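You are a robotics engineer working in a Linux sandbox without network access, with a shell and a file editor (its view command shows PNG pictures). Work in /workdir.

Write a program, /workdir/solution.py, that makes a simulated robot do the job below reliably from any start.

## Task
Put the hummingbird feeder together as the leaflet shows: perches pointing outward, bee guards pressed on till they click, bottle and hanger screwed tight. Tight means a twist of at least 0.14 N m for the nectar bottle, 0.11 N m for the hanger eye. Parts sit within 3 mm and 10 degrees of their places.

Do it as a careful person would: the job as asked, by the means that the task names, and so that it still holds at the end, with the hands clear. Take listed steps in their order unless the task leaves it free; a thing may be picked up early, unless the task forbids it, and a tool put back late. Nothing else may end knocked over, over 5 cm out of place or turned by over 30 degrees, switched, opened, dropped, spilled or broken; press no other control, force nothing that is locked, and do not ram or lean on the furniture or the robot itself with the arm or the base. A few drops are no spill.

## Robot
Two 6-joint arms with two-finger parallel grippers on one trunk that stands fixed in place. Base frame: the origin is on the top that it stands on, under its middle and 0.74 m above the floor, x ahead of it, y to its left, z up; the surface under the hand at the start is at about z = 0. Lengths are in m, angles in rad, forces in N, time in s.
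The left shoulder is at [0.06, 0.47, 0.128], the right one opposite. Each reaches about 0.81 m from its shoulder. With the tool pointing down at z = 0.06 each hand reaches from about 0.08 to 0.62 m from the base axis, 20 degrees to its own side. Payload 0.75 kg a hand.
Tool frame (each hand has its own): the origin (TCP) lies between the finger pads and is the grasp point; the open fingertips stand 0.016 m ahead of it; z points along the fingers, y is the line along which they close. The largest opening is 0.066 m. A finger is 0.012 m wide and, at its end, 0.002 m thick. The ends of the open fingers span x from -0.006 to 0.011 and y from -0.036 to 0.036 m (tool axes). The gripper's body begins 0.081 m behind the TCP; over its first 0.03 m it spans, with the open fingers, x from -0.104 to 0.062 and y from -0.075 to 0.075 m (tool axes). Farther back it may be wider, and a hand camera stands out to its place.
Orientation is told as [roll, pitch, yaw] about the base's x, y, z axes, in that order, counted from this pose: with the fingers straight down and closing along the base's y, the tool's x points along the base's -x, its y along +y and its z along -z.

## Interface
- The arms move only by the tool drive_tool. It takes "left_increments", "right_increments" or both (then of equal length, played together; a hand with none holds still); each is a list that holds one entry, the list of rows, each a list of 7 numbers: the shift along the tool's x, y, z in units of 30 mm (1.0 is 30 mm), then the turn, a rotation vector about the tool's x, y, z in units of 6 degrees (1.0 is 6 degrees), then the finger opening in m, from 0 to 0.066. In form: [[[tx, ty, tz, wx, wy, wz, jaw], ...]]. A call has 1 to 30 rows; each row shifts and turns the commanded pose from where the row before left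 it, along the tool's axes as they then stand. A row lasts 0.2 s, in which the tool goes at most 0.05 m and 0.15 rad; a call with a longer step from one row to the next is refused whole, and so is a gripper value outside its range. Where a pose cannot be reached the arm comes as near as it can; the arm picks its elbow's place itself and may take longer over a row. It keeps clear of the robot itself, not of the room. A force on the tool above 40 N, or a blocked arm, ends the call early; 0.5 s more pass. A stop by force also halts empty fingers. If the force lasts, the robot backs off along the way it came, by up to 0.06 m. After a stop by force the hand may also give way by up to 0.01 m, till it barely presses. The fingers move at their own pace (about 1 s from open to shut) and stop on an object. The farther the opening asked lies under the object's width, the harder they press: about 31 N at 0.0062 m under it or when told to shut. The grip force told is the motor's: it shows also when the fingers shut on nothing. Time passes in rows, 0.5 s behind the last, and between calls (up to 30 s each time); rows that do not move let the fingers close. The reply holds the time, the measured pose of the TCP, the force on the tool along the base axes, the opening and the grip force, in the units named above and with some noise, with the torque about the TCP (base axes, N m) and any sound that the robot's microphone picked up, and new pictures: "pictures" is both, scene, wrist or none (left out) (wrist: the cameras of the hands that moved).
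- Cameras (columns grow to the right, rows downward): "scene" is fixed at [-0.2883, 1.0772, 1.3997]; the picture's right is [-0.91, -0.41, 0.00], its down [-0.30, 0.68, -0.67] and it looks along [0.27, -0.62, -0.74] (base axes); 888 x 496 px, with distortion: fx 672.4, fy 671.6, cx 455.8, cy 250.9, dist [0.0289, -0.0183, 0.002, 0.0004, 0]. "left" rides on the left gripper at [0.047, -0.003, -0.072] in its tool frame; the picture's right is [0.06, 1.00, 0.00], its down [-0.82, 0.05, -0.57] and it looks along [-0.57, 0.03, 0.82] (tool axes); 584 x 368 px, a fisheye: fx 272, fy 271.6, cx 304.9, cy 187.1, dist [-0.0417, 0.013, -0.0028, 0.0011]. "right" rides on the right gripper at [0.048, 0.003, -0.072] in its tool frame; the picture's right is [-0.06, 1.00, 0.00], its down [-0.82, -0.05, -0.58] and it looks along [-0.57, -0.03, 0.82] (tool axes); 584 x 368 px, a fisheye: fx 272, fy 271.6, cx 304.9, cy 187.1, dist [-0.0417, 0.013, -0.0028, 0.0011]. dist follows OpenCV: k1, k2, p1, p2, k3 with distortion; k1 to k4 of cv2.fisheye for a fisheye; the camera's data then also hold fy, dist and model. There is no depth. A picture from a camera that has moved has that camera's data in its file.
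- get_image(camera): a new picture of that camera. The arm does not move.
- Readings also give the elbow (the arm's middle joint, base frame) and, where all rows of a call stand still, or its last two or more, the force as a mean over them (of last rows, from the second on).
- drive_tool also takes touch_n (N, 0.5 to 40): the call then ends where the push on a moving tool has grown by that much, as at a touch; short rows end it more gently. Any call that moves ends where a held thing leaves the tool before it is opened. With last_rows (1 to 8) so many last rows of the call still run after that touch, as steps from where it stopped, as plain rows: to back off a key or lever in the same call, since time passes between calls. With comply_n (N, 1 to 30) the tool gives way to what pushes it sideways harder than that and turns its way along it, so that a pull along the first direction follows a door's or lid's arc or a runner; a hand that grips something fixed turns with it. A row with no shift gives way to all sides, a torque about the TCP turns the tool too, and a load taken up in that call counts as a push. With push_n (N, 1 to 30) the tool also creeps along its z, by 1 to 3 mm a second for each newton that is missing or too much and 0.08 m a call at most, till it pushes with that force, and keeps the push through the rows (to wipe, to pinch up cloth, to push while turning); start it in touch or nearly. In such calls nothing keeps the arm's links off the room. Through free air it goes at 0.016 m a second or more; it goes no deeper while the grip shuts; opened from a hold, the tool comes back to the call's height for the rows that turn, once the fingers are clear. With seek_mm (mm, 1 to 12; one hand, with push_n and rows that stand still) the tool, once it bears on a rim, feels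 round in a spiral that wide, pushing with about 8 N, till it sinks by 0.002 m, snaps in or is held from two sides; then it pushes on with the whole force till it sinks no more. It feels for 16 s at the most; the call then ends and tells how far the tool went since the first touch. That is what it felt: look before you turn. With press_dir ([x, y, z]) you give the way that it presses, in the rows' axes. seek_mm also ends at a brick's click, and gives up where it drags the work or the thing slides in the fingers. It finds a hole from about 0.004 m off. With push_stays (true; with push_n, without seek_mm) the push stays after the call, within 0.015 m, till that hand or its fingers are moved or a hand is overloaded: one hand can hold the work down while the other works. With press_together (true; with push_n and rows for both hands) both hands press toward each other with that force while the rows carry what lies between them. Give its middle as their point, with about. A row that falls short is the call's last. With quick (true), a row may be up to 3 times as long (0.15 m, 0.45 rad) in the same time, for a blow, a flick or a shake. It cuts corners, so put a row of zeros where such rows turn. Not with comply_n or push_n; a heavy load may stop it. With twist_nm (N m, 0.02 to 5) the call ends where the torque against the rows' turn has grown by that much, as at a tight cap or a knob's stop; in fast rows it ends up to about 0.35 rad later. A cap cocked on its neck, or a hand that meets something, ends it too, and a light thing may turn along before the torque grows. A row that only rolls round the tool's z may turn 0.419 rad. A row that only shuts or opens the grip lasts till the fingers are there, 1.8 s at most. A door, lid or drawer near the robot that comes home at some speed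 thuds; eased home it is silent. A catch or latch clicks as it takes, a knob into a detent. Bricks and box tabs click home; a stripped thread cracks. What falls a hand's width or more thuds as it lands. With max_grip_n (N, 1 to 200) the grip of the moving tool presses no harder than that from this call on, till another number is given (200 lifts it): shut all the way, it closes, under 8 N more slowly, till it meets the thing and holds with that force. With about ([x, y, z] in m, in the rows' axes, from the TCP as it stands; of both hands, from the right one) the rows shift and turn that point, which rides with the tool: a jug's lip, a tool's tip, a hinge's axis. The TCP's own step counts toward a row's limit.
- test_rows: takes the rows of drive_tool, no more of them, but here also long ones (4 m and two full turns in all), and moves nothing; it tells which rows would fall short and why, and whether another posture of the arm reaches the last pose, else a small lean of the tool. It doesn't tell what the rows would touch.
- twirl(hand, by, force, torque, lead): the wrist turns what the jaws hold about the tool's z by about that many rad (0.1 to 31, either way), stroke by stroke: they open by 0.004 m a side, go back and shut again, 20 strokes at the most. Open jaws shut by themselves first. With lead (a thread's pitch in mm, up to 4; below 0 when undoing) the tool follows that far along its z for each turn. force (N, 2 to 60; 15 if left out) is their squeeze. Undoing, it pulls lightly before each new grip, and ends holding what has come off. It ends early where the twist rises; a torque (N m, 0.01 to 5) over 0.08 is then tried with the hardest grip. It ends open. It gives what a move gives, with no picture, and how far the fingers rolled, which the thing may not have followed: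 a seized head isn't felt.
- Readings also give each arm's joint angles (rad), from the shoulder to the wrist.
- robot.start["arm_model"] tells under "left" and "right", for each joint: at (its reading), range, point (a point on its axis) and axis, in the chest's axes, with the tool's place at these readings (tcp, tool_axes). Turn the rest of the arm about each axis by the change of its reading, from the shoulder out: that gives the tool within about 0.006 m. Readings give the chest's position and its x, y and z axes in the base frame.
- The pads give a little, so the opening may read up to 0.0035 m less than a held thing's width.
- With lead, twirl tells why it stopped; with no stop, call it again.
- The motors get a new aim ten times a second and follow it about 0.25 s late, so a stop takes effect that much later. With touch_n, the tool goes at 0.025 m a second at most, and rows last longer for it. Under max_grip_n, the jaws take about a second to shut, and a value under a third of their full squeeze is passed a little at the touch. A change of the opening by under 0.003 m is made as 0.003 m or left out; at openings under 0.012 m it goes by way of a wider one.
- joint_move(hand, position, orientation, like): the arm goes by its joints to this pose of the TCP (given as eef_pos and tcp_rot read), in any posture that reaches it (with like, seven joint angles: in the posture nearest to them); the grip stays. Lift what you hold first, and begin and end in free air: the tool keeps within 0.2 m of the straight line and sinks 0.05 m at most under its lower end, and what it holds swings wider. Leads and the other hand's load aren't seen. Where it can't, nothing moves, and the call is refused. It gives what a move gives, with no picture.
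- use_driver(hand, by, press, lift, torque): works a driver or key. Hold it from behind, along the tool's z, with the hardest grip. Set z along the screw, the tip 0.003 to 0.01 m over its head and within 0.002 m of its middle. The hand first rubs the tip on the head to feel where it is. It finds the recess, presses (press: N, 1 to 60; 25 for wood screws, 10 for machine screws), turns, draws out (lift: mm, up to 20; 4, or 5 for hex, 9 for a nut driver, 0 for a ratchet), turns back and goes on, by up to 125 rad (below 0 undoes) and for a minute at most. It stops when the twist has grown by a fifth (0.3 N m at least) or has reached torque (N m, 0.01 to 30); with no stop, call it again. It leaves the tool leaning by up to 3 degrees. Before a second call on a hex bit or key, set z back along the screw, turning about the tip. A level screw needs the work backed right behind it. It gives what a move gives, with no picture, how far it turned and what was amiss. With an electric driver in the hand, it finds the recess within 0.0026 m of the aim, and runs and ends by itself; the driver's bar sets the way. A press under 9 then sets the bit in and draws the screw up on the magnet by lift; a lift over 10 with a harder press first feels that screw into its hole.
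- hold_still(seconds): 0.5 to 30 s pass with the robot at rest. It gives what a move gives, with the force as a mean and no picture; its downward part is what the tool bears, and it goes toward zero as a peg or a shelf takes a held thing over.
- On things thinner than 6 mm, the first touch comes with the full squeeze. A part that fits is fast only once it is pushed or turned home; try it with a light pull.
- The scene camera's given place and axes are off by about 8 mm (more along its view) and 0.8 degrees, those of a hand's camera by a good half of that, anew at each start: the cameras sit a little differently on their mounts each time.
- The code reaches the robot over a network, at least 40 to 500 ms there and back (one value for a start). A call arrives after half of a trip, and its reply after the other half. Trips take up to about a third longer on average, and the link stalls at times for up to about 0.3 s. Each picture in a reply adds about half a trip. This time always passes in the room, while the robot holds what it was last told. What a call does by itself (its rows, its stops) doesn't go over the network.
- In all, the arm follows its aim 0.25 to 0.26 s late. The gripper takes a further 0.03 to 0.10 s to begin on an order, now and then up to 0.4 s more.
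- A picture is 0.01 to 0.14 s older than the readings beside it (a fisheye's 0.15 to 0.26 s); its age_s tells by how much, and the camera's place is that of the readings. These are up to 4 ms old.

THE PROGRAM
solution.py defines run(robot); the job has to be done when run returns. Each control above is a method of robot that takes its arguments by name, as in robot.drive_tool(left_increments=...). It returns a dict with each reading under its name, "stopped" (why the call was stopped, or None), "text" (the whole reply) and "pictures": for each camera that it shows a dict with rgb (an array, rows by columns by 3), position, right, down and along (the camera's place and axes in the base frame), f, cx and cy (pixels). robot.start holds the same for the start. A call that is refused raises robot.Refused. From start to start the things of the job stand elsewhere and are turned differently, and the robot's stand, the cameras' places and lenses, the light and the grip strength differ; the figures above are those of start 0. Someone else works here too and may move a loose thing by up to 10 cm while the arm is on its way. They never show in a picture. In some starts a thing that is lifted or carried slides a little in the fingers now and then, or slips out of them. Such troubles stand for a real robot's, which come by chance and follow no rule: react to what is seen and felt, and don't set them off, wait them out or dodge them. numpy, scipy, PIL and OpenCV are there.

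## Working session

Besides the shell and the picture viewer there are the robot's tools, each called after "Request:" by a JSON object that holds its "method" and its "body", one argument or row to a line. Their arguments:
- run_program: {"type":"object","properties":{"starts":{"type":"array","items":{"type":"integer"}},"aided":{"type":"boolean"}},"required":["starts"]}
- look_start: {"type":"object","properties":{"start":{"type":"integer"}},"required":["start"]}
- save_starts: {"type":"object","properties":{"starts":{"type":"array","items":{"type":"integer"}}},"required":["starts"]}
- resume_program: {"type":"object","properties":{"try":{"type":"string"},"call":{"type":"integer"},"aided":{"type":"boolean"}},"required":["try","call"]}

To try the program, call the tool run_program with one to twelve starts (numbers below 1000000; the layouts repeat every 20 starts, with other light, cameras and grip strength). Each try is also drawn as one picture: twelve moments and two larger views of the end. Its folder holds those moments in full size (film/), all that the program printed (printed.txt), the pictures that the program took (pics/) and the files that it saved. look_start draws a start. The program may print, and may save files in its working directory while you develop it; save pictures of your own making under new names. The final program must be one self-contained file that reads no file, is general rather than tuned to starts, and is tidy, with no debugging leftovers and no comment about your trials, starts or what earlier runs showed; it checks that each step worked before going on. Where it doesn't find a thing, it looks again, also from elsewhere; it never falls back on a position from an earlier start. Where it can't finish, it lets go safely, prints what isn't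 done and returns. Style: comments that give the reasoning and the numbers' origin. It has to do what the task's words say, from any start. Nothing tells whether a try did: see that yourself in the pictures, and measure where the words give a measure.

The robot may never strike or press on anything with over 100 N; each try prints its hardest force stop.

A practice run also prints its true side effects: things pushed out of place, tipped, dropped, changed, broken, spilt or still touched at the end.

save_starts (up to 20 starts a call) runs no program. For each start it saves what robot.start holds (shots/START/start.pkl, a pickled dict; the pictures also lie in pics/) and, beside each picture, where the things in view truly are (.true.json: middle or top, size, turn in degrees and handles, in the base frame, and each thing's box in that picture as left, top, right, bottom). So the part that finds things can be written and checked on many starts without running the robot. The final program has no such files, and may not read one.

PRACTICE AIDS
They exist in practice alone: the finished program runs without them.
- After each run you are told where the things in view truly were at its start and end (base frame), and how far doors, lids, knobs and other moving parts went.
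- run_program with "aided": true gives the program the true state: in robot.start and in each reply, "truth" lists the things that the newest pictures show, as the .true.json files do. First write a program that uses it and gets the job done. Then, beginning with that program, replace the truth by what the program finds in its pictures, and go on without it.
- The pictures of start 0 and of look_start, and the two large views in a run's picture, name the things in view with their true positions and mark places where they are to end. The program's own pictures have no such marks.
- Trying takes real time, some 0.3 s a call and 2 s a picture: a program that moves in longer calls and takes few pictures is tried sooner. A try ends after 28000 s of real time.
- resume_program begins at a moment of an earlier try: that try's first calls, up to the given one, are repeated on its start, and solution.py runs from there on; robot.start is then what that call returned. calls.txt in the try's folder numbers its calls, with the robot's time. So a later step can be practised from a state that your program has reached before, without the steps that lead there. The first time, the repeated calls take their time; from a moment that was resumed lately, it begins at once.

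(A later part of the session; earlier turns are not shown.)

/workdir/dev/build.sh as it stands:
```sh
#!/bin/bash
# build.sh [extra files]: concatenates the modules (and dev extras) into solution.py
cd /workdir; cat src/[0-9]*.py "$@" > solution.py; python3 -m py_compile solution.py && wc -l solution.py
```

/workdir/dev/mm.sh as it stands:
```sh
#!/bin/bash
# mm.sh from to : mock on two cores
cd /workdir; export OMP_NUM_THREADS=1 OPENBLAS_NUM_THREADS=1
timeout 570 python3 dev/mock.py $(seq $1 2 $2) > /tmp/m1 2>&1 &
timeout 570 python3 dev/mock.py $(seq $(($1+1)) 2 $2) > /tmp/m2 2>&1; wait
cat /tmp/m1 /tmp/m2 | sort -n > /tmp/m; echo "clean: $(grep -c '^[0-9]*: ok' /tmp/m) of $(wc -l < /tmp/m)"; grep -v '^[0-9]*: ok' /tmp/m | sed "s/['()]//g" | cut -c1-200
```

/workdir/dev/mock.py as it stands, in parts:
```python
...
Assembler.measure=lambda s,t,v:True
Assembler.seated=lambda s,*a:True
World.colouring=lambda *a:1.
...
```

```bash
cd /workdir && cat src/90_job.py
```

```text
# ---------------------------------------------------------------------------
# The job.
# ---------------------------------------------------------------------------

KEEP_CLEAR = 0.125      # round the basin's middle: the perches reach to 114 mm
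ATTEMPTS = 7            # at each step
ROLL = 2.8              # the wrist's way to either side in a stroke
BOSS_TOP = 24.3 * MM    # on the moat

# loose and home: the part's height on its base before and after screwing;
# tight: the twist that the task asks for.
Thread = collections.namedtuple("Thread", "grips loose home pitch tight")
THREADS = {BOTTLE: Thread(BY_CAP, 40 * MM, 32 * MM, 3.7 * MM, 0.14),
           EYE: Thread(BY_RING, BOSS_TOP + 6.6 * MM, BOSS_TOP, 1 * MM, 0.11)}


def on_spokes(radius, height, yaws):
    return np.array([spoke @ shift(radius, 0, height) @ turn("z", yaw * DEG) for spoke in SPOKES for yaw in yaws])


def on_axis(height):
    return np.array([shift(z=height) @ turn("z", yaw * DEG) for yaw in ROUND])


# What each part goes onto, its poses there, the grips that serve, and how high and
# how far aside it is held first, so as not to hide its seat; in the leaflet's order.
Seats = collections.namedtuple("Seats", "base poses grips lift aside", defaults=[0.03, 0.0])
SEATS = {FLOWER: Seats(BASIN, on_spokes(PORT, 28 * MM, range(0, 360, 20)), FLOWER.grips),
         GUARD: Seats(BASIN, on_spokes(PORT, 33 * MM, ROUND), GUARD.grips),
         PERCH: Seats(BASIN, on_spokes(PEG, TAB_TOP, [0]), by_hub()),
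         BOTTLE: Seats(BASIN, on_axis(THREADS[BOTTLE].loose), BOTTLE.grips),
         MOAT: Seats(BOTTLE, on_axis(CAP_TOP), BY_WALL, STUD_TOP - CAP_TOP + 0.025, 0.03),
         EYE: Seats(MOAT, on_axis(THREADS[EYE].loose), BY_NUT, 0.02)}
# The heights in the finished feeder.
LEVELS = dict(zip((BASIN, BOTTLE, MOAT, EYE), np.cumsum([0, THREADS[BOTTLE].home, CAP_TOP, BOSS_TOP])))


class Assembler(Handler):
    def __init__(self, robot):
        super().__init__(robot)
        self.site = None
        self.surveyed = self.ready = self.inspected = False
        self.presses = 0                                # on wedged perches
        self.running = {kind: [] for kind in THREADS}   # the twists read while a thread ran free

    @property
    def basin(self):
        return self.world.basin

    def next_step(self):
        """The first step of the leaflet that is not done, going by the map."""
        if not self.surveyed:
            return self.start
        if not self.ready or (norm(self.basin.pose[:2, 3] - self.site[:2, 3]) > 0.025 and not self.world.mounted(BOTTLE)):
            return self.set_up_basin
        steps = [(FLOWER, self.add_flower, None), (GUARD, self.add_guard, self.press_guard),
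                 (PERCH, self.add_perch, None), (BOTTLE, self.add_bottle, self.tighten_bottle),
                 (MOAT, self.add_moat, None), (EYE, self.add_eye, self.tighten_eye)]
        if self.world.mounted(BOTTLE):
            steps[2:] = steps[3:] + [(PERCH, self.refit_perch, None)]
        for kind, add, fasten in steps:
            if fasten and not all(thing.fast for thing in self.world.mounted(kind)):
                return fasten
            if len(self.world.mounted(kind)) < kind.count:
                return add
        if any(perch.wedged for perch in self.world.mounted(PERCH)) and self.presses < ATTEMPTS:
            return self.press_perch
        return None if self.inspected else self.inspect

    def undone(self):
        return [f"{kind.count - done} {kind.name}" for kind in SEATS
                for done in [sum(thing.fast if kind in (GUARD, *THREADS) else not thing.wedged
                                 for thing in self.world.mounted(kind))]
                if done < kind.count]

    def work(self):
        """Do step after step, putting things in order again after each failed attempt."""
        for _ in range(70):
            try:
                if self.attempt:
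                    self.recover()
                step = self.next_step()
                if step is None:
                    return
                log("STEP", step.__name__, now(self))  #D
                step()
                self.attempt = 0
                save(self, "s%03d_%s" % (CALLS[0], step.__name__), False)  #D
            except Exception as trouble:
                log("TROUBLE", trouble if isinstance(trouble, Trouble) else traceback.format_exc(), now(self)); print("T%d:" % now(self), repr(trouble)[8:70], end="; "); save(self, "t%03d" % CALLS[0], False)  #D
                TROUBLES.append(trouble)  #D
                if len(TROUBLES) > 5 or now(self) > 3000: raise  #D
                self.attempt += 1
                if self.attempt == ATTEMPTS:
                    raise

    def start(self):
        self.survey()
        if self.basin is None:
            raise Trouble("the basin is not to be found")
        self.surveyed = True

    def empty_hands(self):
        for arm in self.arms:
            if arm.push:
                arm.bear_down(0)
            if arm.held and not arm.gripping:
                self.world.forget(arm.held)
                arm.held = None
            if arm.held:
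                self.put_down(arm, self.nearest_rest(arm, arm.held))
            elif arm.reply[arm.hand + "_grip_force"] > 3:
                arm.set_jaw(arm.opening + 0.02)

    def recover(self):
        """Empty the hands, and find what has gone from its place on the map."""
        # Someone may have moved the feeder by 10 cm; till it is seen again, it gets a wide berth.
        self.berth = 0.1 * len(self.world.mounted(BOTTLE))
        self.empty_hands()
        if self.surveyed:
            self.review()
            if self.world.lost_at is not None and not self.world.complete():
                self.check_seats(self.glance(self.world.lost_at, 0.16))
            self.search(self.world.complete, self.world.lost_at)

    def glance(self, point, distance=0.22, arms=None):
        view = self.look_at(point, distance, arms)
        if view:
            self.world.update(view)
        return view

    def review(self):
        """Look the feeder over: where it stands, and what is on its seats."""
        for arm in sorted(self.arms, key=lambda arm: norm(arm.pose[:3, 3] - self.basin.middle)):
            self.basin.range = np.inf
            view = self.glance(self.basin.middle + [0, 0, 0.05 * len(self.world.mounted(BOTTLE))], arms=[arm])
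            log("review", arm.hand, view and self.basin.view is view, self.basin.pose[:3, 3] * 1e3, view and snap("review", view))  #D
            if view and self.basin.view is view:
                self.berth = 0.0
                if self.world.mounted(BOTTLE):
                    self.world.follow_spin(view)
                self.check_seats(view)
                if self.world.complete() and not any(thing.doubts for thing in self.world.things):
                    break
        self.berth, self.basin.local = 0.0, self.basin.levelled

    def check_seats(self, view):
        """Bring the map up to date with what a view shows on the feeder."""
        world = self.world
        for kind in SEATS if view else ():
            # What is fast cannot come off, nor can what lies under it.
            covered = any(cover.fast for cover in world.mounted({FLOWER: GUARD, MOAT: EYE}.get(kind)))
            for thing in [thing for thing in world.mounted(kind) if not (thing.fast or covered)]:
                colouring = world.colouring(view, thing)
                if colouring >= 0 and self.seated(view, thing):
                    thing.view, thing.doubts = view, 0
                elif colouring >= 0:
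                    # Over the basin, a red part's place looks red without it.
                    thing.doubts += 2 if colouring < 0.15 else kind.colour is red and self.basin.view is view
                    log("  doubt", kind.name, thing.doubts, "colouring %.2f" % colouring)  #D
                    if thing.doubts > 1:
                        world.forget(thing)
            base, seats = self.vacant(kind)
            for seat in seats:
                # A part that has gone missing may have fallen right into place.
                spin = heading(seat) - np.arctan2(seat[1, 3], seat[0, 3])
                if len(world.all(kind)) < kind.count and abs(wrap(spin)) <= kind.period / 2 + 1e-6 and any(
                        np.allclose(seat, free) for free in self.vacant(kind)[1]):
                    thing = Thing(kind, seat)
                    thing.parent, thing.view = base, view
                    if self.seated(view, thing, 0.7):
                        world.things.append(thing)

    def check_perch(self, perch):
        """Look at a mounted perch from its side. One that is down on its peg
        droops by 7 degrees, which is seen to within 1; the task allows 10."""
        def dislike(aims):
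            along = np.abs(aims @ perch.pose[:3, 0] + 0.1)
            return (np.where((along < 0.55) & (aims[:, 2] > -0.9), 8 * along - 10 * aims[:, 2], np.inf)
                    + sum(6 * (aims @ aim > 0.93 * norm(aim)) for aim in tried))

        tried = []
        while perch in self.world.things and len(tried) < 3:
            view = self.look_at(perch.middle, 0.16, dislike=dislike)
            fit = view and self.seated(view, perch, 0.65)
            if fit or view is None:
                perch.wedged = bool(fit) and -fit.place[2, 0] > np.sin(9.4 * DEG)
                log("  droop", fit and np.degrees(np.arcsin(-fit.place[2, 0])).round(1), "az %.0f" % np.degrees(heading(perch.pose)), view and truth_of(self.arms[HANDS.index(view.hand)], perch, perch.pose))  #D
                return
            tried.append(perch.middle - view.camera[:3, 3])
            self.review()
        self.world.forget(perch)

    def inspect(self):
        """The perches only hang on their pegs: a jolt can throw one off, or wedge it too high."""
        self.review()
        for perch in self.world.mounted(PERCH):
            self.check_perch(perch)
        self.inspected = True

    def lay_aside(self, thing, depth=0):
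        """Move a part to a free spot from which it can go on to its seat, if need
        be by way of one more such spot. If it is hemmed in, its neighbour goes first."""
        seats, goals = SEATS[thing.kind], self.resting_poses(thing)
        ends = self.site @ shift(z=LEVELS[seats.base]) @ (self.vacant(thing.kind)[1] if seats.base is BASIN else seats.poses)
        onward = self.prospect(goals, ends, seats.grips, seats.lift)
        onward = np.minimum(onward, 12 + self.prospect(goals, goals[np.argsort(onward)[:24]], thing.kind.grips))
        extra = np.minimum(onward, 40) + 3 * norm(goals[:, :3, 3] - thing.middle)
        if self.plan(thing, goals, extra):
            return self.shift_to(thing, goals, extra)
        apart = {other: gaps(other.kind.hull, apply(inv(other.pose), thing.middle)) for other in self.world.things
                 if other.kind in SEATS and other.parent is None and other is not thing}
        if depth == 2 or min(apart.values(), default=1) > 0.1:
            raise Trouble(f"the {thing.kind.name} cannot be got at")
        return self.lay_aside(min(apart, key=apart.get), depth + 1)

    def in_the_way(self, site):
        """The loose things that lie where the feeder or the fingers will be."""
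        return [thing for thing in self.world.things if thing.parent is None and thing.kind is not BASIN
                and norm(apply(thing.pose, thing.kind.cloud)[:, :2] - site[:2, 3]).min()
                < (KEEP_CLEAR - 0.02 if thing.kind in (FLOWER, GUARD) else KEEP_CLEAR)]

    def choose_site(self):
        """A place for the basin where both hands reach all of it from above,
        with its pegs on the diagonals, and little to be cleared away."""
        def cost(site):
            reach = [norm(site[:2, 3] - SHOULDER[hand][:2]) for hand in HANDS]
            blocking = [{BLOCK: 100, BOTTLE: 1.5}.get(thing.kind, 0.5) for thing in self.in_the_way(site)]
            return sum(blocking) + 4000 * (max(reach[0] - 0.505, 0) ** 2 + max(reach[1] - 0.49, 0) ** 2)

        self.site = min((on_table(x, y, np.pi / 4) for x in np.arange(0.21, 0.3, 0.01)
                         for y in np.arange(-0.05, 0.031, 0.01)), key=cost)
        log("site", self.site[:2, 3], [t.kind.name for t in self.in_the_way(self.site)])  #D

    def clear_site(self):
        for _ in self.world.things:
            for thing in [thing for thing in self.in_the_way(self.site) if thing.kind is not BLOCK][:1]:
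                self.lay_aside(thing)

    def set_up_basin(self):
        basin = self.basin
        self.choose_site()
        self.clear_site()
        if norm(basin.pose[:2, 3] - self.site[:2, 3]) > 0.012 or abs(wrap(heading(basin.pose) - np.pi / 4, np.pi / 2)) > 0.15:
            self.shift_to(basin, np.array([self.site @ spoke for spoke in SPOKES]))
        if not self.ready:
            # Closer views at the site make the calibration best where it matters.
            self.calibration.places.append(np.r_[basin.pose[:2, 3], heading(basin.pose)])
            for arm in self.arms:
                self.calibrate(arm, 6, (0.16, 0.2, 0.26))
            basin.local, self.ready = on_table(*self.calibration.places[-1]), True
            for thing in self.world.things:
                thing.range = np.inf

    def keep_on_axis(self, thing, pose):
        """Note the pose of the basin or of a part over its middle: the whole
        feeder creeps along with a part that is worked on."""
        self.basin.local = frame(p=(pose - self.basin.pose)[:3, 3] * [1, 1, 0]) @ self.basin.levelled
        thing.attach(thing.parent, pose)

    def measure(self, thing, view):
        """Measure the basin or a part on it anew, so that it is known in the
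        same picture as what the hand holds. False if too little of it shows."""
        shape, pose = thing.kind.close, thing.pose
        others = self.world.before(view, apply(pose, shape.middle), shape.radius, thing)
        if len(shape.mesh.outline(view.picture, inv(view.camera) @ pose, view.covers(others))["pixels"]) < (70 if thing is self.basin else 55):
            return False
        middle = frame(p=apply(pose, shape.middle))
        first = thing.levelled if thing is self.basin else middle @ turn("z", heading(pose)) @ frame(p=-shape.middle)
        spread = np.r_[4 * MM, 4 * MM, 3 * MM, 0.01, 0.01, {BASIN: 0.04, EYE: 0.2}.get(thing.kind, 0.001)]
        axes = np.eye(3)
        if thing.fast or thing.kind is MOAT:
            # Its height is known, which keeps one rim from being taken for another.
            first[2, 3], spread[2], axes = LEVELS[thing.kind], 0.25 * MM, axes[:2]
        fits = []
        for guess in [first, pose] + [frame(p=sign * 4 * MM * axis) @ first for axis in axes for sign in (1, -1)]:
            fits.append(view.fit(shape, guess, spread, others, reaches=(10, 7, 5, 3, 2, 2)))
            if fits[-1].share > 0.78:
                break
        if thing is self.basin and max(fit.share for fit in fits) < 0.65:
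< truncated lines 283-338 >
....0, grope=0.7 * MM):
        """Slide the held part down to its seat, or to that much above it.
        Where it stands on the rim instead, places that far round are tried."""
        for attempt in range(5):
            tried = shift(*(grope * (attempt > 1) * turn("z", 2.4 * attempt)[:3, 0])) @ seat
            home = self.line_up(arm, base, tried, entry)
            for height in sorted({max(entry - 6 * MM, short - 2 * MM), short - 2 * MM}, reverse=True):
                arm.follow(arm.line(shift(z=height) @ home, 2 * MM), rest=3)
                above = arm.pose[2, 3] - home[2, 3]
                log("  down", (arm.pose[:3, 3] - home[:3, 3]) * 1e3, arm.reply[arm.hand + "_wrist_force"])  #D
                if above > max(height, short) + 3.2 * MM:
                    break
            else:
                return
            log("  BLOCKED")  #D
            arm.follow(arm.line(shift(z=entry + 14 * MM) @ home, 4 * MM))
        raise Trouble(f"the {arm.held.kind.name} does not go on")

    def press_home(self, arm, pushes):
        """Bear down ever harder till it clicks, or the fingers slide."""
        clicks, level = arm.clicks, arm.pose[2, 3]
        for push in pushes:
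            arm.bear_down(push)
            log("  press", push, (arm.pose[:3, 3] - arm.target[:3, 3]) * 1e3, arm.reply[arm.hand + "_wrist_force"])  #D
            if arm.clicks > clicks or arm.pose[2, 3] < level - 4 * MM:
                break
        arm.bear_down(0)

    def seated(self, view, thing, share=0.5):
        """The fit of a part on the seat where the map has it, if a picture shows it there."""
        kind = thing.kind
        others = self.world.before(view, thing.middle, kind.radius, thing)
        # A thread may be partly screwed down; a guard stands proud till it is pressed.
        low, high = {GUARD: (-3, 6), BOTTLE: (-11, 3), EYE: (-10, 3), MOAT: (-4, 4), PERCH: (-4, 4)}.get(kind, (-3, 3))
        play = 5 * MM if kind is PERCH else 3 * MM
        for guess in thing.pose @ HANGING if kind is PERCH else [thing.pose]:
            fit = view.fit(kind.close, guess, np.r_[2 * MM, 2 * MM, 3 * MM, 0.1, 0.1, 0.2], others,
                           reaches=(9, 6, 4, 2.5, 2)[kind is not PERCH:])
            off = inv(guess) @ fit.place
            miss = apply(off, kind.close.middle) - kind.close.middle
            log("  seated", kind.name, "share %.2f %.2f n %d" % (fit.share, fit.inner, fit.count), miss * 1e3, np.degrees(untwist(off)[3:]).round(1), snap("seated", view, [fit]))  #D
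            if (fit.share > share and fit.count > 8 and norm(miss[:2]) < play
                    and low * MM < miss[2] < high * MM and off[2, 2] > np.cos(12 * DEG)):
                return fit
        return None

    def leave(self, arm, base, seat):
        """Let go of a part, and check that it sits on its seat."""
        thing = arm.held
        view = self.let_go(arm, base)
        thing.local = seat @ turn("z", heading(inv(seat) @ thing.local) * (thing.kind is not PERCH))
        self.measure(self.basin, view)
        if not (thing.fast or self.seated(view, thing)):
            self.world.forget(thing)
            raise Trouble(f"the {thing.kind.name} is not on its seat")

    def vacant(self, kind):
        """What a part of that kind goes onto, and the seats there that have none yet."""
        base_kind, seats = SEATS[kind][:2]
        bases = [self.basin] if base_kind is BASIN else self.world.mounted(base_kind)
        taken = [thing.local[:3, 3] for thing in self.world.mounted(kind)]
        return (bases[0] if bases else None,
                np.array([seat for seat in seats if bases and all(norm(seat[:3, 3] - point) > 0.02 for point in taken)]))

    def add_flower(self):
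        arm, base, seat = self.take_for(FLOWER)
        self.lower_onto(arm, base, seat, PORT_TOP - seat[2, 3])
        self.leave(arm, base, seat)

    def add_guard(self):
        arm, base, seat = self.take_for(GUARD)
        clicks = arm.clicks
        self.lower_onto(arm, base, seat, PORT_TOP - seat[2, 3], short=1.5 * MM)
        if arm.clicks == clicks:
            self.press_home(arm, (6, 11, 16, 21))
        arm.held.fast = arm.clicks > clicks
        self.leave(arm, base, seat)

    def poise_over(self, thing, grips):
        """Hold the shut fingertips of the arm that does it best just over a mounted
        part. Returns the arm, and the tool's pose with them on the part."""
        options = []
        for arm in self.arms:
            q, cost = self.effort(arm, shift(z=5 * MM) @ thing.pose @ grips.tool, HOVER)
            cost += 0.2 * norm(q - arm.goal) + self.whim(len(q))
            options += [(cost[k], arm, grips.tool[k]) for k in np.nonzero(np.isfinite(cost))[0]
                        if self.world.clearance(arm, arm_balls(arm.hand, q[k], finger_balls(8 * MM)), alone=True) > 0]
        if not options:
            raise Trouble(f"no way to press the {thing.kind.name}")
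        _, arm, grip = min(options, key=lambda option: option[0])
        self.park(self.other(arm))
        arm.jaw = 0.04
        self.measure(self.basin, self.travel(arm, shift(z=0.03) @ thing.pose @ grip, look=True))
        arm.set_jaw(5 * MM)
        arm.settle(shift(z=9 * MM) @ thing.pose @ grip)
        return arm, thing.pose @ grip

    def press_guard(self):
        """Press a guard that has not been heard to click."""
        guard = next(thing for thing in self.world.mounted(GUARD) if not thing.fast)
        arm, tool = self.poise_over(guard, ON_GUARD)
        clicks = arm.clicks
        arm.follow(arm.line(tool, 2 * MM), rest=2)
        if arm.clicks == clicks:
            # A push fit takes 25 N at the most, and 40 N would stop the arm.
            self.press_home(arm, (6, 11, 16, 21, 25, 28))
        # One that has borne the whole push and is down on its flower had clicked before.
        guard.fast = arm.clicks > clicks or abs((inv(tool) @ arm.pose)[2, 3]) < 2.5 * MM
        arm.move([0, 0, 0.03])
        if not guard.fast:
            raise Trouble("a bee guard does not click")

    def add_perch(self):
        self.site = self.basin.levelled
        self.clear_site()
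        arm, base, seat = self.take_for(PERCH)
        self.lower_onto(arm, base, seat, PEG_TOP - seat[2, 3])
        self.leave(arm, base, seat)

    def face_outward(self, seat, within):
        """Beside the bottle a hand gets only at a peg that faces away from the mast,
        best at 0.4 rad. If it is not within so much of that, turn the feeder by its eye."""
        basin, arm = self.basin, self.arms[1]
        angle = (heading(basin.pose @ seat) - 0.4) % (2 * np.pi)
        if abs(wrap(angle)) < within:
            return
        self.site = basin.levelled
        with contextlib.suppress(Trouble):
            self.clear_site()
        self.empty_hands()
        self.regrip(arm, self.world.mounted(EYE)[0])
        # Clockwise, so that nothing is loosened.
        angle = min(angle, ROLL - SIDE[arm.hand] * arm.goal[5])
        for _ in range(3):
            arm.follow(arm.line(arm.target @ turn("z", angle / 3)))
        basin.local = basin.levelled @ turn("z", -angle)
        arm.set_jaw(WIDEST)
        self.review()

    def refit_perch(self):
        """Put back a perch that has come off the finished feeder."""
        self.inspected = False
        self.face_outward(self.vacant(PERCH)[1][0], 0.9)
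        if len(self.world.mounted(PERCH)) < PERCH.count:
            self.add_perch()

    def press_perch(self):
        """Press a wedged perch down by the inner side of its hub, which frees the wedge."""
        perch = next(thing for thing in self.world.mounted(PERCH) if thing.wedged)
        self.presses += 1
        self.face_outward(perch.local, 1.9)
        arm, tool = self.poise_over(perch, ON_HUB)
        arm.follow(arm.line(tool, 2 * MM), rest=2)
        self.press_home(arm, (4,))
        arm.move([0, 0, 0.03], 6 * MM)
        perch.wedged = self.inspected = False

    def add_bottle(self):
        """Stand the bottle on the start of the collar's thread."""
        # The hand that holds the bottle cannot see the collar, so it looks before.
        view = self.look_at(self.basin.middle, 0.18, self.arms[1:])
        if not (view and self.measure(self.basin, view)):
            raise Trouble("the collar is not to be seen")
        arm, base, seat = self.take_for(BOTTLE)
        self.lower_onto(arm, base, seat, COLLAR_TOP - seat[2, 3], grope=2.8 * MM)
        self.let_go(arm, base)

    def add_moat(self):
        arm, base, seat = self.take_for(MOAT)
        self.lower_onto(arm, base, seat, STUD_TOP - CAP_TOP)
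        self.measure(arm.held, self.let_go(arm, base, 0.03))

    def add_eye(self):
        arm, base, _ = self.take_for(EYE)
        eye, seats = arm.held, SEATS[EYE].poses
        seat = seats[self.wound_back(arm, base.pose @ seats @ inv(eye.local))]
        self.lower_onto(arm, base, seat, STUD_TOP - CAP_TOP - seat[2, 3], grope=1.5 * MM)
        # The eye would not stand on the stud by itself, so it is started before it is let go.
        eye.attach(base, eye.pose)
        arm.held = None
        self.stroke(arm, eye, push=8)

    def wound_back(self, arm, tools):
        """Which of the tool poses leaves the wrist the longest way clockwise."""
        roll = SIDE[arm.hand] * inverse(arm.hand, tools)[:, 5]
        if np.isnan(roll).all():
            raise Trouble(f"the {arm.hand} arm cannot reach the top of the feeder")
        return np.argmin(np.where(roll > -ROLL, roll, np.inf))

    def regrip(self, arm, thing):
        """Open, go back and take a part that stands on its thread anew."""
        def tool():
            tools = on_table(*thing.pose[:2, 3], heading(thing.pose)) @ shift(z=thing.pose[2, 3]) @ grips.tool
            return tools[self.wound_back(arm, tools)]

        grips = THREADS[thing.kind].grips
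        if norm((inv(thing.pose @ grips.tool[0]) @ arm.pose)[:3, 3]) < 0.025 and arm.pose[2, 2] < -0.98:
            arm.follow(arm.line(shift(z=thing.pose[2, 3] + grips.tool[0, 2, 3] + 20 * MM - arm.target[2, 3]) @ arm.target))
            arm.set_jaw(WIDEST)
            arm.anchor()
        else:
            self.park(self.other(arm))
            arm.jaw = WIDEST
            self.measure(thing, self.travel(arm, shift(z=0.04) @ tool(), look=True))
        # The fingers reach 13 mm down the cap, and must not brush it on their way back.
        path = arm.sweep(arm.goal, inverse(arm.hand, shift(z=20 * MM) @ tool()))
        self.measure(thing, arm.follow(np.r_[path, arm.approach(shift(z=15 * MM) @ tool(), 5 * MM)[2:]], look=True))
        arm.settle(tool(), np.zeros(3), 0.8 * MM, tries=3)
        arm.set_jaw(grips.width[0] - SQUEEZE)
        log("  regrip", arm.opening, arm.reply[arm.hand + "_grip_force"], (inv(arm.pose) @ thing.pose)[:3, 3] * 1e3)  #D
        if not arm.gripping or abs(arm.opening + 1.5 * MM - grips.width[0]) > 4 * MM:
            arm.set_jaw(WIDEST)
            raise Trouble(f"the grip on the {thing.kind.name} failed")

    def stroke(self, arm, thing, push=14):
        """Turn the gripped part clockwise as far as the wrist goes or till it is
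        home, and let go. Returns the twist that it took over that of running free,
        which leaves out the wrist's own friction."""
        def room():
            return ROLL - SIDE[arm.hand] * arm.goal[5]

        thread, running = THREADS[thing.kind], self.running[thing.kind]
        grasp, rises, reached = inv(arm.pose) @ thing.pose, [], 0.0
        # Under the push the hand strays by some 2 mm, which would walk the feeder off its site.
        back = np.clip(0.3 * (self.site - thing.pose)[:2, 3], -2 * MM, 2 * MM)
        while room() > 0.04 and len(rises) < 12 and reached < 2.2 * thread.tight:
            # The push holds the basin on the table: it slips at about 0.02 N m per N.
            if arm.push != push + 4 * bool(rises):
                arm.bear_down(push + 4 * bool(rises), rest=2)
            angle = min(room(), 0.07 if rises else 0.63)
            sunk = min(arm.pose[2, 3] - arm.target[2, 3], 0) - thread.pitch * angle / (4 * np.pi)
            arm.follow(arm.line(shift(*back, sunk) @ arm.target @ turn("z", angle)), rest=2)
            felt, back = arm.reply[arm.hand + "_wrist_torque"][2], (0, 0)
            rise = felt - np.median(running or [felt])
            log("    roll %.2f z %.1f tq %.2f fz %.0f w %.1f" % (arm.goal[5], arm.pose[2, 3] * 1e3, felt, arm.reply[arm.hand + "_wrist_force"][2], arm.opening * 1e3), tr(arm, thing.kind.name), tr(arm, "basin"))  #D
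            # A single reading scatters by 0.03 N m, so three are taken together.
            if rise > 0.1 or reached > 0.08 or len(rises) in (1, 2):
                rises.append(rise)
                reached = max(reached, np.mean(rises[-3:]) * (len(rises) > 2))
            else:
                running.append(felt)
                rises = []
        # With any strain left in the arm, the feeder would jump as the push comes off.
        arm.follow([arm.q])
        arm.bear_down(0)
        self.keep_on_axis(thing, arm.pose @ grasp)
        arm.set_jaw(arm.opening + 0.012)
        return reached

    def tighten(self, thing):
        """Screw a part down, stroke by stroke, till it is tight and at home."""
        thread = THREADS[thing.kind]
        arm = min(self.arms, key=lambda arm: norm(thing.pose[:2, 3] - SHOULDER[arm.hand][:2]) + 0.05 * (arm.hand == "left"))
        for _ in range(int(2 * (thread.loose - thread.home) / thread.pitch) + 5):
            self.regrip(arm, thing)
            reached = self.stroke(arm, thing)
            log("  reached %.2f" % reached)  #D
            if reached > 1.5 * thread.tight:
                break
        else:
            raise Trouble(f"the {thing.kind.name} does not come tight")
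        view = arm.move([0, 0, 0.03], look=True)
        self.measure(thing, view)
        log("  tight at", thing.local[:3, 3] * 1e3)  #D
        if thing.local[2, 3] > (thread.home + thread.loose) / 2:
            raise Trouble(f"the {thing.kind.name} is stuck on its thread")
        thing.fast, thing.local = True, shift(z=thread.home) @ turn("z", heading(thing.local))

    def tighten_bottle(self):
        self.tighten(self.world.mounted(BOTTLE)[0])

    def tighten_eye(self):
        self.tighten(self.world.mounted(EYE)[0])

    def withdraw(self):
        """Leave nothing in the hands, and take them away from the work."""
        for self.attempt in range(3):
            try:
                self.empty_hands()
                for arm in self.arms:
                    self.park(arm)
                return
            except Exception as trouble:
                print("While withdrawing:", trouble)


def run(robot):
    assembler = Assembler(robot)
    try:
        assembler.work()
    except Exception as trouble:
        print("Giving up:", trouble)
    assembler.withdraw()
    undone = assembler.undone()
    print("Not put on or not fast: " + ", ".join(undone) if undone else "The feeder is together.")
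```

```bash
cd /workdir && sed -i 's/^Assembler.seated=lambda s,\*a:True/Assembler.seated=lambda s,v,t,*a:FFit(t.pose)\nWorld.follow_spin=lambda *a:None/' dev/mock.py && dev/build.sh dev/log.py dev/ckpt.py && python3 dev/check.py && dev/mm.sh 0 19; cat /tmp/m | cut -c1-200
```

```text
2463 solution.py
unused local side joint_axes
unused local points __init__
unused local ring flower_solids
unused local to_camera covers
unused local reach locate
unused local way before
unused local spot calibrate
unused local attempt calibrate
unused local covered check_seats
unused local taken vacant
unused local kinds restore
unused local n restore
unused local T restore
unused globals ['offline', 'run', 'time']
unknown attrs ['BORDER_REPLICATE', 'CC_STAT_WIDTH', 'GaussianBlur', 'INTER_CUBIC', 'LINE_AA', 'MORPH_OPEN', 'Refused', '__dict__', 'arm', 'as_euler', 'as_matrix', 'as_rotvec', 'aside', 'at', 'choice', 'circle', 'connectedComponentsWithStats', 'default_rng', 'dilate', 'fillConvexPoly', 'findall', 'format_exc', 'from_euler', 'from_matrix', 'from_rotvec', 'getcwd', 'grip', 'imwrite', 'islice', 'lift', 'makedirs', 'morphologyEx', 'namedtuple', 'pitch', 'poses', 'product', 'remap', 'suppress', 'svd', 'test_rows', 'tight', 'warpAffine']
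unused methods []
clean: 20 of 20
0: ok sim 1302 cpu 8 puts {'up_basin': 1, 'perch': 1, 'eye': 2} maxcost 30 asked [24, 15] 
1: ok sim 1214 cpu 7 puts {'up_basin': 1, 'perch': 1, 'eye': 1} maxcost 7 asked [14, 0] 
2: ok sim 1345 cpu 13 puts {'up_basin': 2, 'perch': 1, 'bottle': 1, 'eye': 2} maxcost 27 asked [11, 0] body gap 1 put_down/add_eye right floor -1 [ 1.1   0.77  1.38 -0.82  1.69  2.36][ 0.37 -0.17  0.0
3: ok sim 1225 cpu 7 puts {'up_basin': 2, 'eye': 1} maxcost 8 asked [9, 0] 
4: ok sim 1240 cpu 8 puts {'up_basin': 2, 'eye': 2} maxcost 27 asked [2, 0] 
5: ok sim 1258 cpu 12 puts {'up_basin': 3, 'moat': 1, 'eye': 1} maxcost 7 asked [2, 0] 
6: ok sim 1237 cpu 8 puts {'up_basin': 2, 'eye': 1} maxcost 7 asked [6, 0] 
7: ok sim 1373 cpu 16 puts {'up_basin': 1, 'guard': 1, 'perch': 1, 'moat': 1, 'eye': 2} maxcost 27 asked [46, 42] 
8: ok sim 1206 cpu 8 puts {'up_basin': 2, 'eye': 1} maxcost 7 asked [2, 0] 
9: ok sim 1364 cpu 14 puts {'up_basin': 5, 'eye': 1} maxcost 7 asked [52, 36] 
10: ok sim 1226 cpu 7 puts {'up_basin': 1, 'eye': 2} maxcost 28 asked [4, 0] 
11: ok sim 1274 cpu 8 puts {'up_basin': 1, 'eye': 2} maxcost 30 asked [5, 0] body gap 1 settle/add_flower left leaf 1 [ 0.33  0.83  0.97 -0.    1.34 -0.42][0.58 0.29 0.02]
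12: ok sim 1307 cpu 10 puts {'up_basin': 2, 'perch': 1, 'bottle': 1, 'eye': 1} maxcost 10 asked [57, 44] 
13: ok sim 1339 cpu 18 puts {'up_basin': 3, 'perch': 1, 'eye': 1} maxcost 8 asked [48, 46] 
14: ok sim 1222 cpu 7 puts {'up_basin': 1, 'eye': 1} maxcost 6 asked [2, 0] 
15: ok sim 1289 cpu 12 puts {'up_basin': 3, 'eye': 1} maxcost 7 asked [1, 0] 
16: ok sim 1371 cpu 14 puts {'up_basin': 4, 'bottle': 1, 'eye': 2} maxcost 28 asked [5, 0] 
17: ok sim 1239 cpu 7 puts {'up_basin': 1, 'eye': 2} maxcost 27 asked [7, 0] 
18: ok sim 1320 cpu 9 puts {'up_basin': 2, 'perch': 1, 'bottle': 1, 'eye': 2} maxcost 27 asked [26, 21] body gap 2 settle/add_bottle right ant moat 2 [ 0.75  0.54  1.63 -0.7   1.24 -1.02][ 0.45 -0.27 
19: ok sim 1235 cpu 7 puts {'up_basin': 3, 'eye': 1} maxcost 6 asked [0, 0] 
```

```bash
cd /workdir && sed -n 280,342p src/90_job.py
```

```text
            if fits[-1].share > 0.78:
                break
        if thing is self.basin and max(fit.share for fit in fits) < 0.65:
            fits += self.world.seek_basin(view)
        most = max(fit.count for fit in fits)
        fit = max(fits, key=lambda fit: fit.share + fit.inner / 2 - (fit.count < most / 2))
        log("  see", thing.kind.name, "share %.2f %.2f n %d tries %d" % (fit.share, fit.inner, fit.count, len(fits)), "z %.1f" % (fit.place[2, 3] * 1e3), "tilt", (fit.place[2, :2] * 1e3).round(), "d", (apply(fit.place, shape.middle) - middle[:3, 3]).round(4) * 1e3, snap("see", view, [fit]))  #D
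        if fit.share < 0.5:
            raise Trouble(f"the {thing.kind.name} is not where it was")
        self.keep_on_axis(thing, fit.place)
        thing.view = view
        if norm((thing.pose - pose)[:2, 3]) > 0.025:
            raise Trouble(f"the {thing.kind.name} has been moved")
        return True

    def take_for(self, kind):
        """Take a part so that it can be put on a vacant seat. If it lies out of
        that hand's reach or on a wrong side, it is first laid elsewhere."""
        def plan(thing):
            return self.plan(thing, base.pose @ seats, 0.0, *SEATS[kind][2:])

        base, seats = self.vacant(kind)
        for fussy in (8, 8, 14, 14, np.inf):
            if not self.search(lambda: self.world.loose(kind), self.world.lost_at):
                raise Trouble(f"a {kind.name} is not to be found")
            # The one farthest to a side goes first, as it has the least choice of seats.
            things = sorted(self.world.loose(kind), key=lambda thing: -abs(thing.middle[1]))
            for thing in things:
                move = plan(thing)
                if move and move.cost < fussy:
                    move = self.take(thing, lambda: plan(thing))
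                    return move.arm, base, seats[move.goal]
            self.lay_aside(things[self.attempt % len(things)])
        raise Trouble(f"no way to take the {kind.name}")

    def line_up(self, arm, base, seat, entry):
        """Bring the held part over its seat, just clear of what it goes onto,
        and return the tool's pose with the part home."""
        def home():
            return base.pose @ seat @ inv(thing.local)

        thing, aside = arm.held, SEATS[arm.held.kind].aside
        view = self.travel(arm, shift(z=entry + 16 * MM) @ home() @ shift(-aside), look=True)
        if aside and not self.measure(base, view):
            raise Trouble(f"the {base.kind.name} is not to be seen")
        for attempt in range(6):
            self.check_held(arm, view)
            if not aside:
                self.measure(base, view)
            off = (inv(base.pose @ seat) @ thing.pose)[:3, 3]
            log("  line up", off * 1e3)  #D
            if attempt and norm(off[:2]) < (0.6 + 0.1 * attempt) * MM:
                break
            arm.follow(arm.line(shift(z=entry + 13 * MM) @ home(), 0.01))
            arm.settle(shift(z=entry + 5 * MM) @ home(), thing.local[:3, 3])
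            view = arm.follow([], look=True)
        return home()

    def lower_onto(self, arm, base, seat, entry, short=0.0, grope=0.7 * MM):
        """Slide the held part down to its seat, or to that much above it.
        Where it stands on the rim instead, places that far round are tried."""
        for attempt in range(5):
            tried = shift(*(grope * (attempt > 1) * turn("z", 2.4 * attempt)[:3, 0])) @ seat
```

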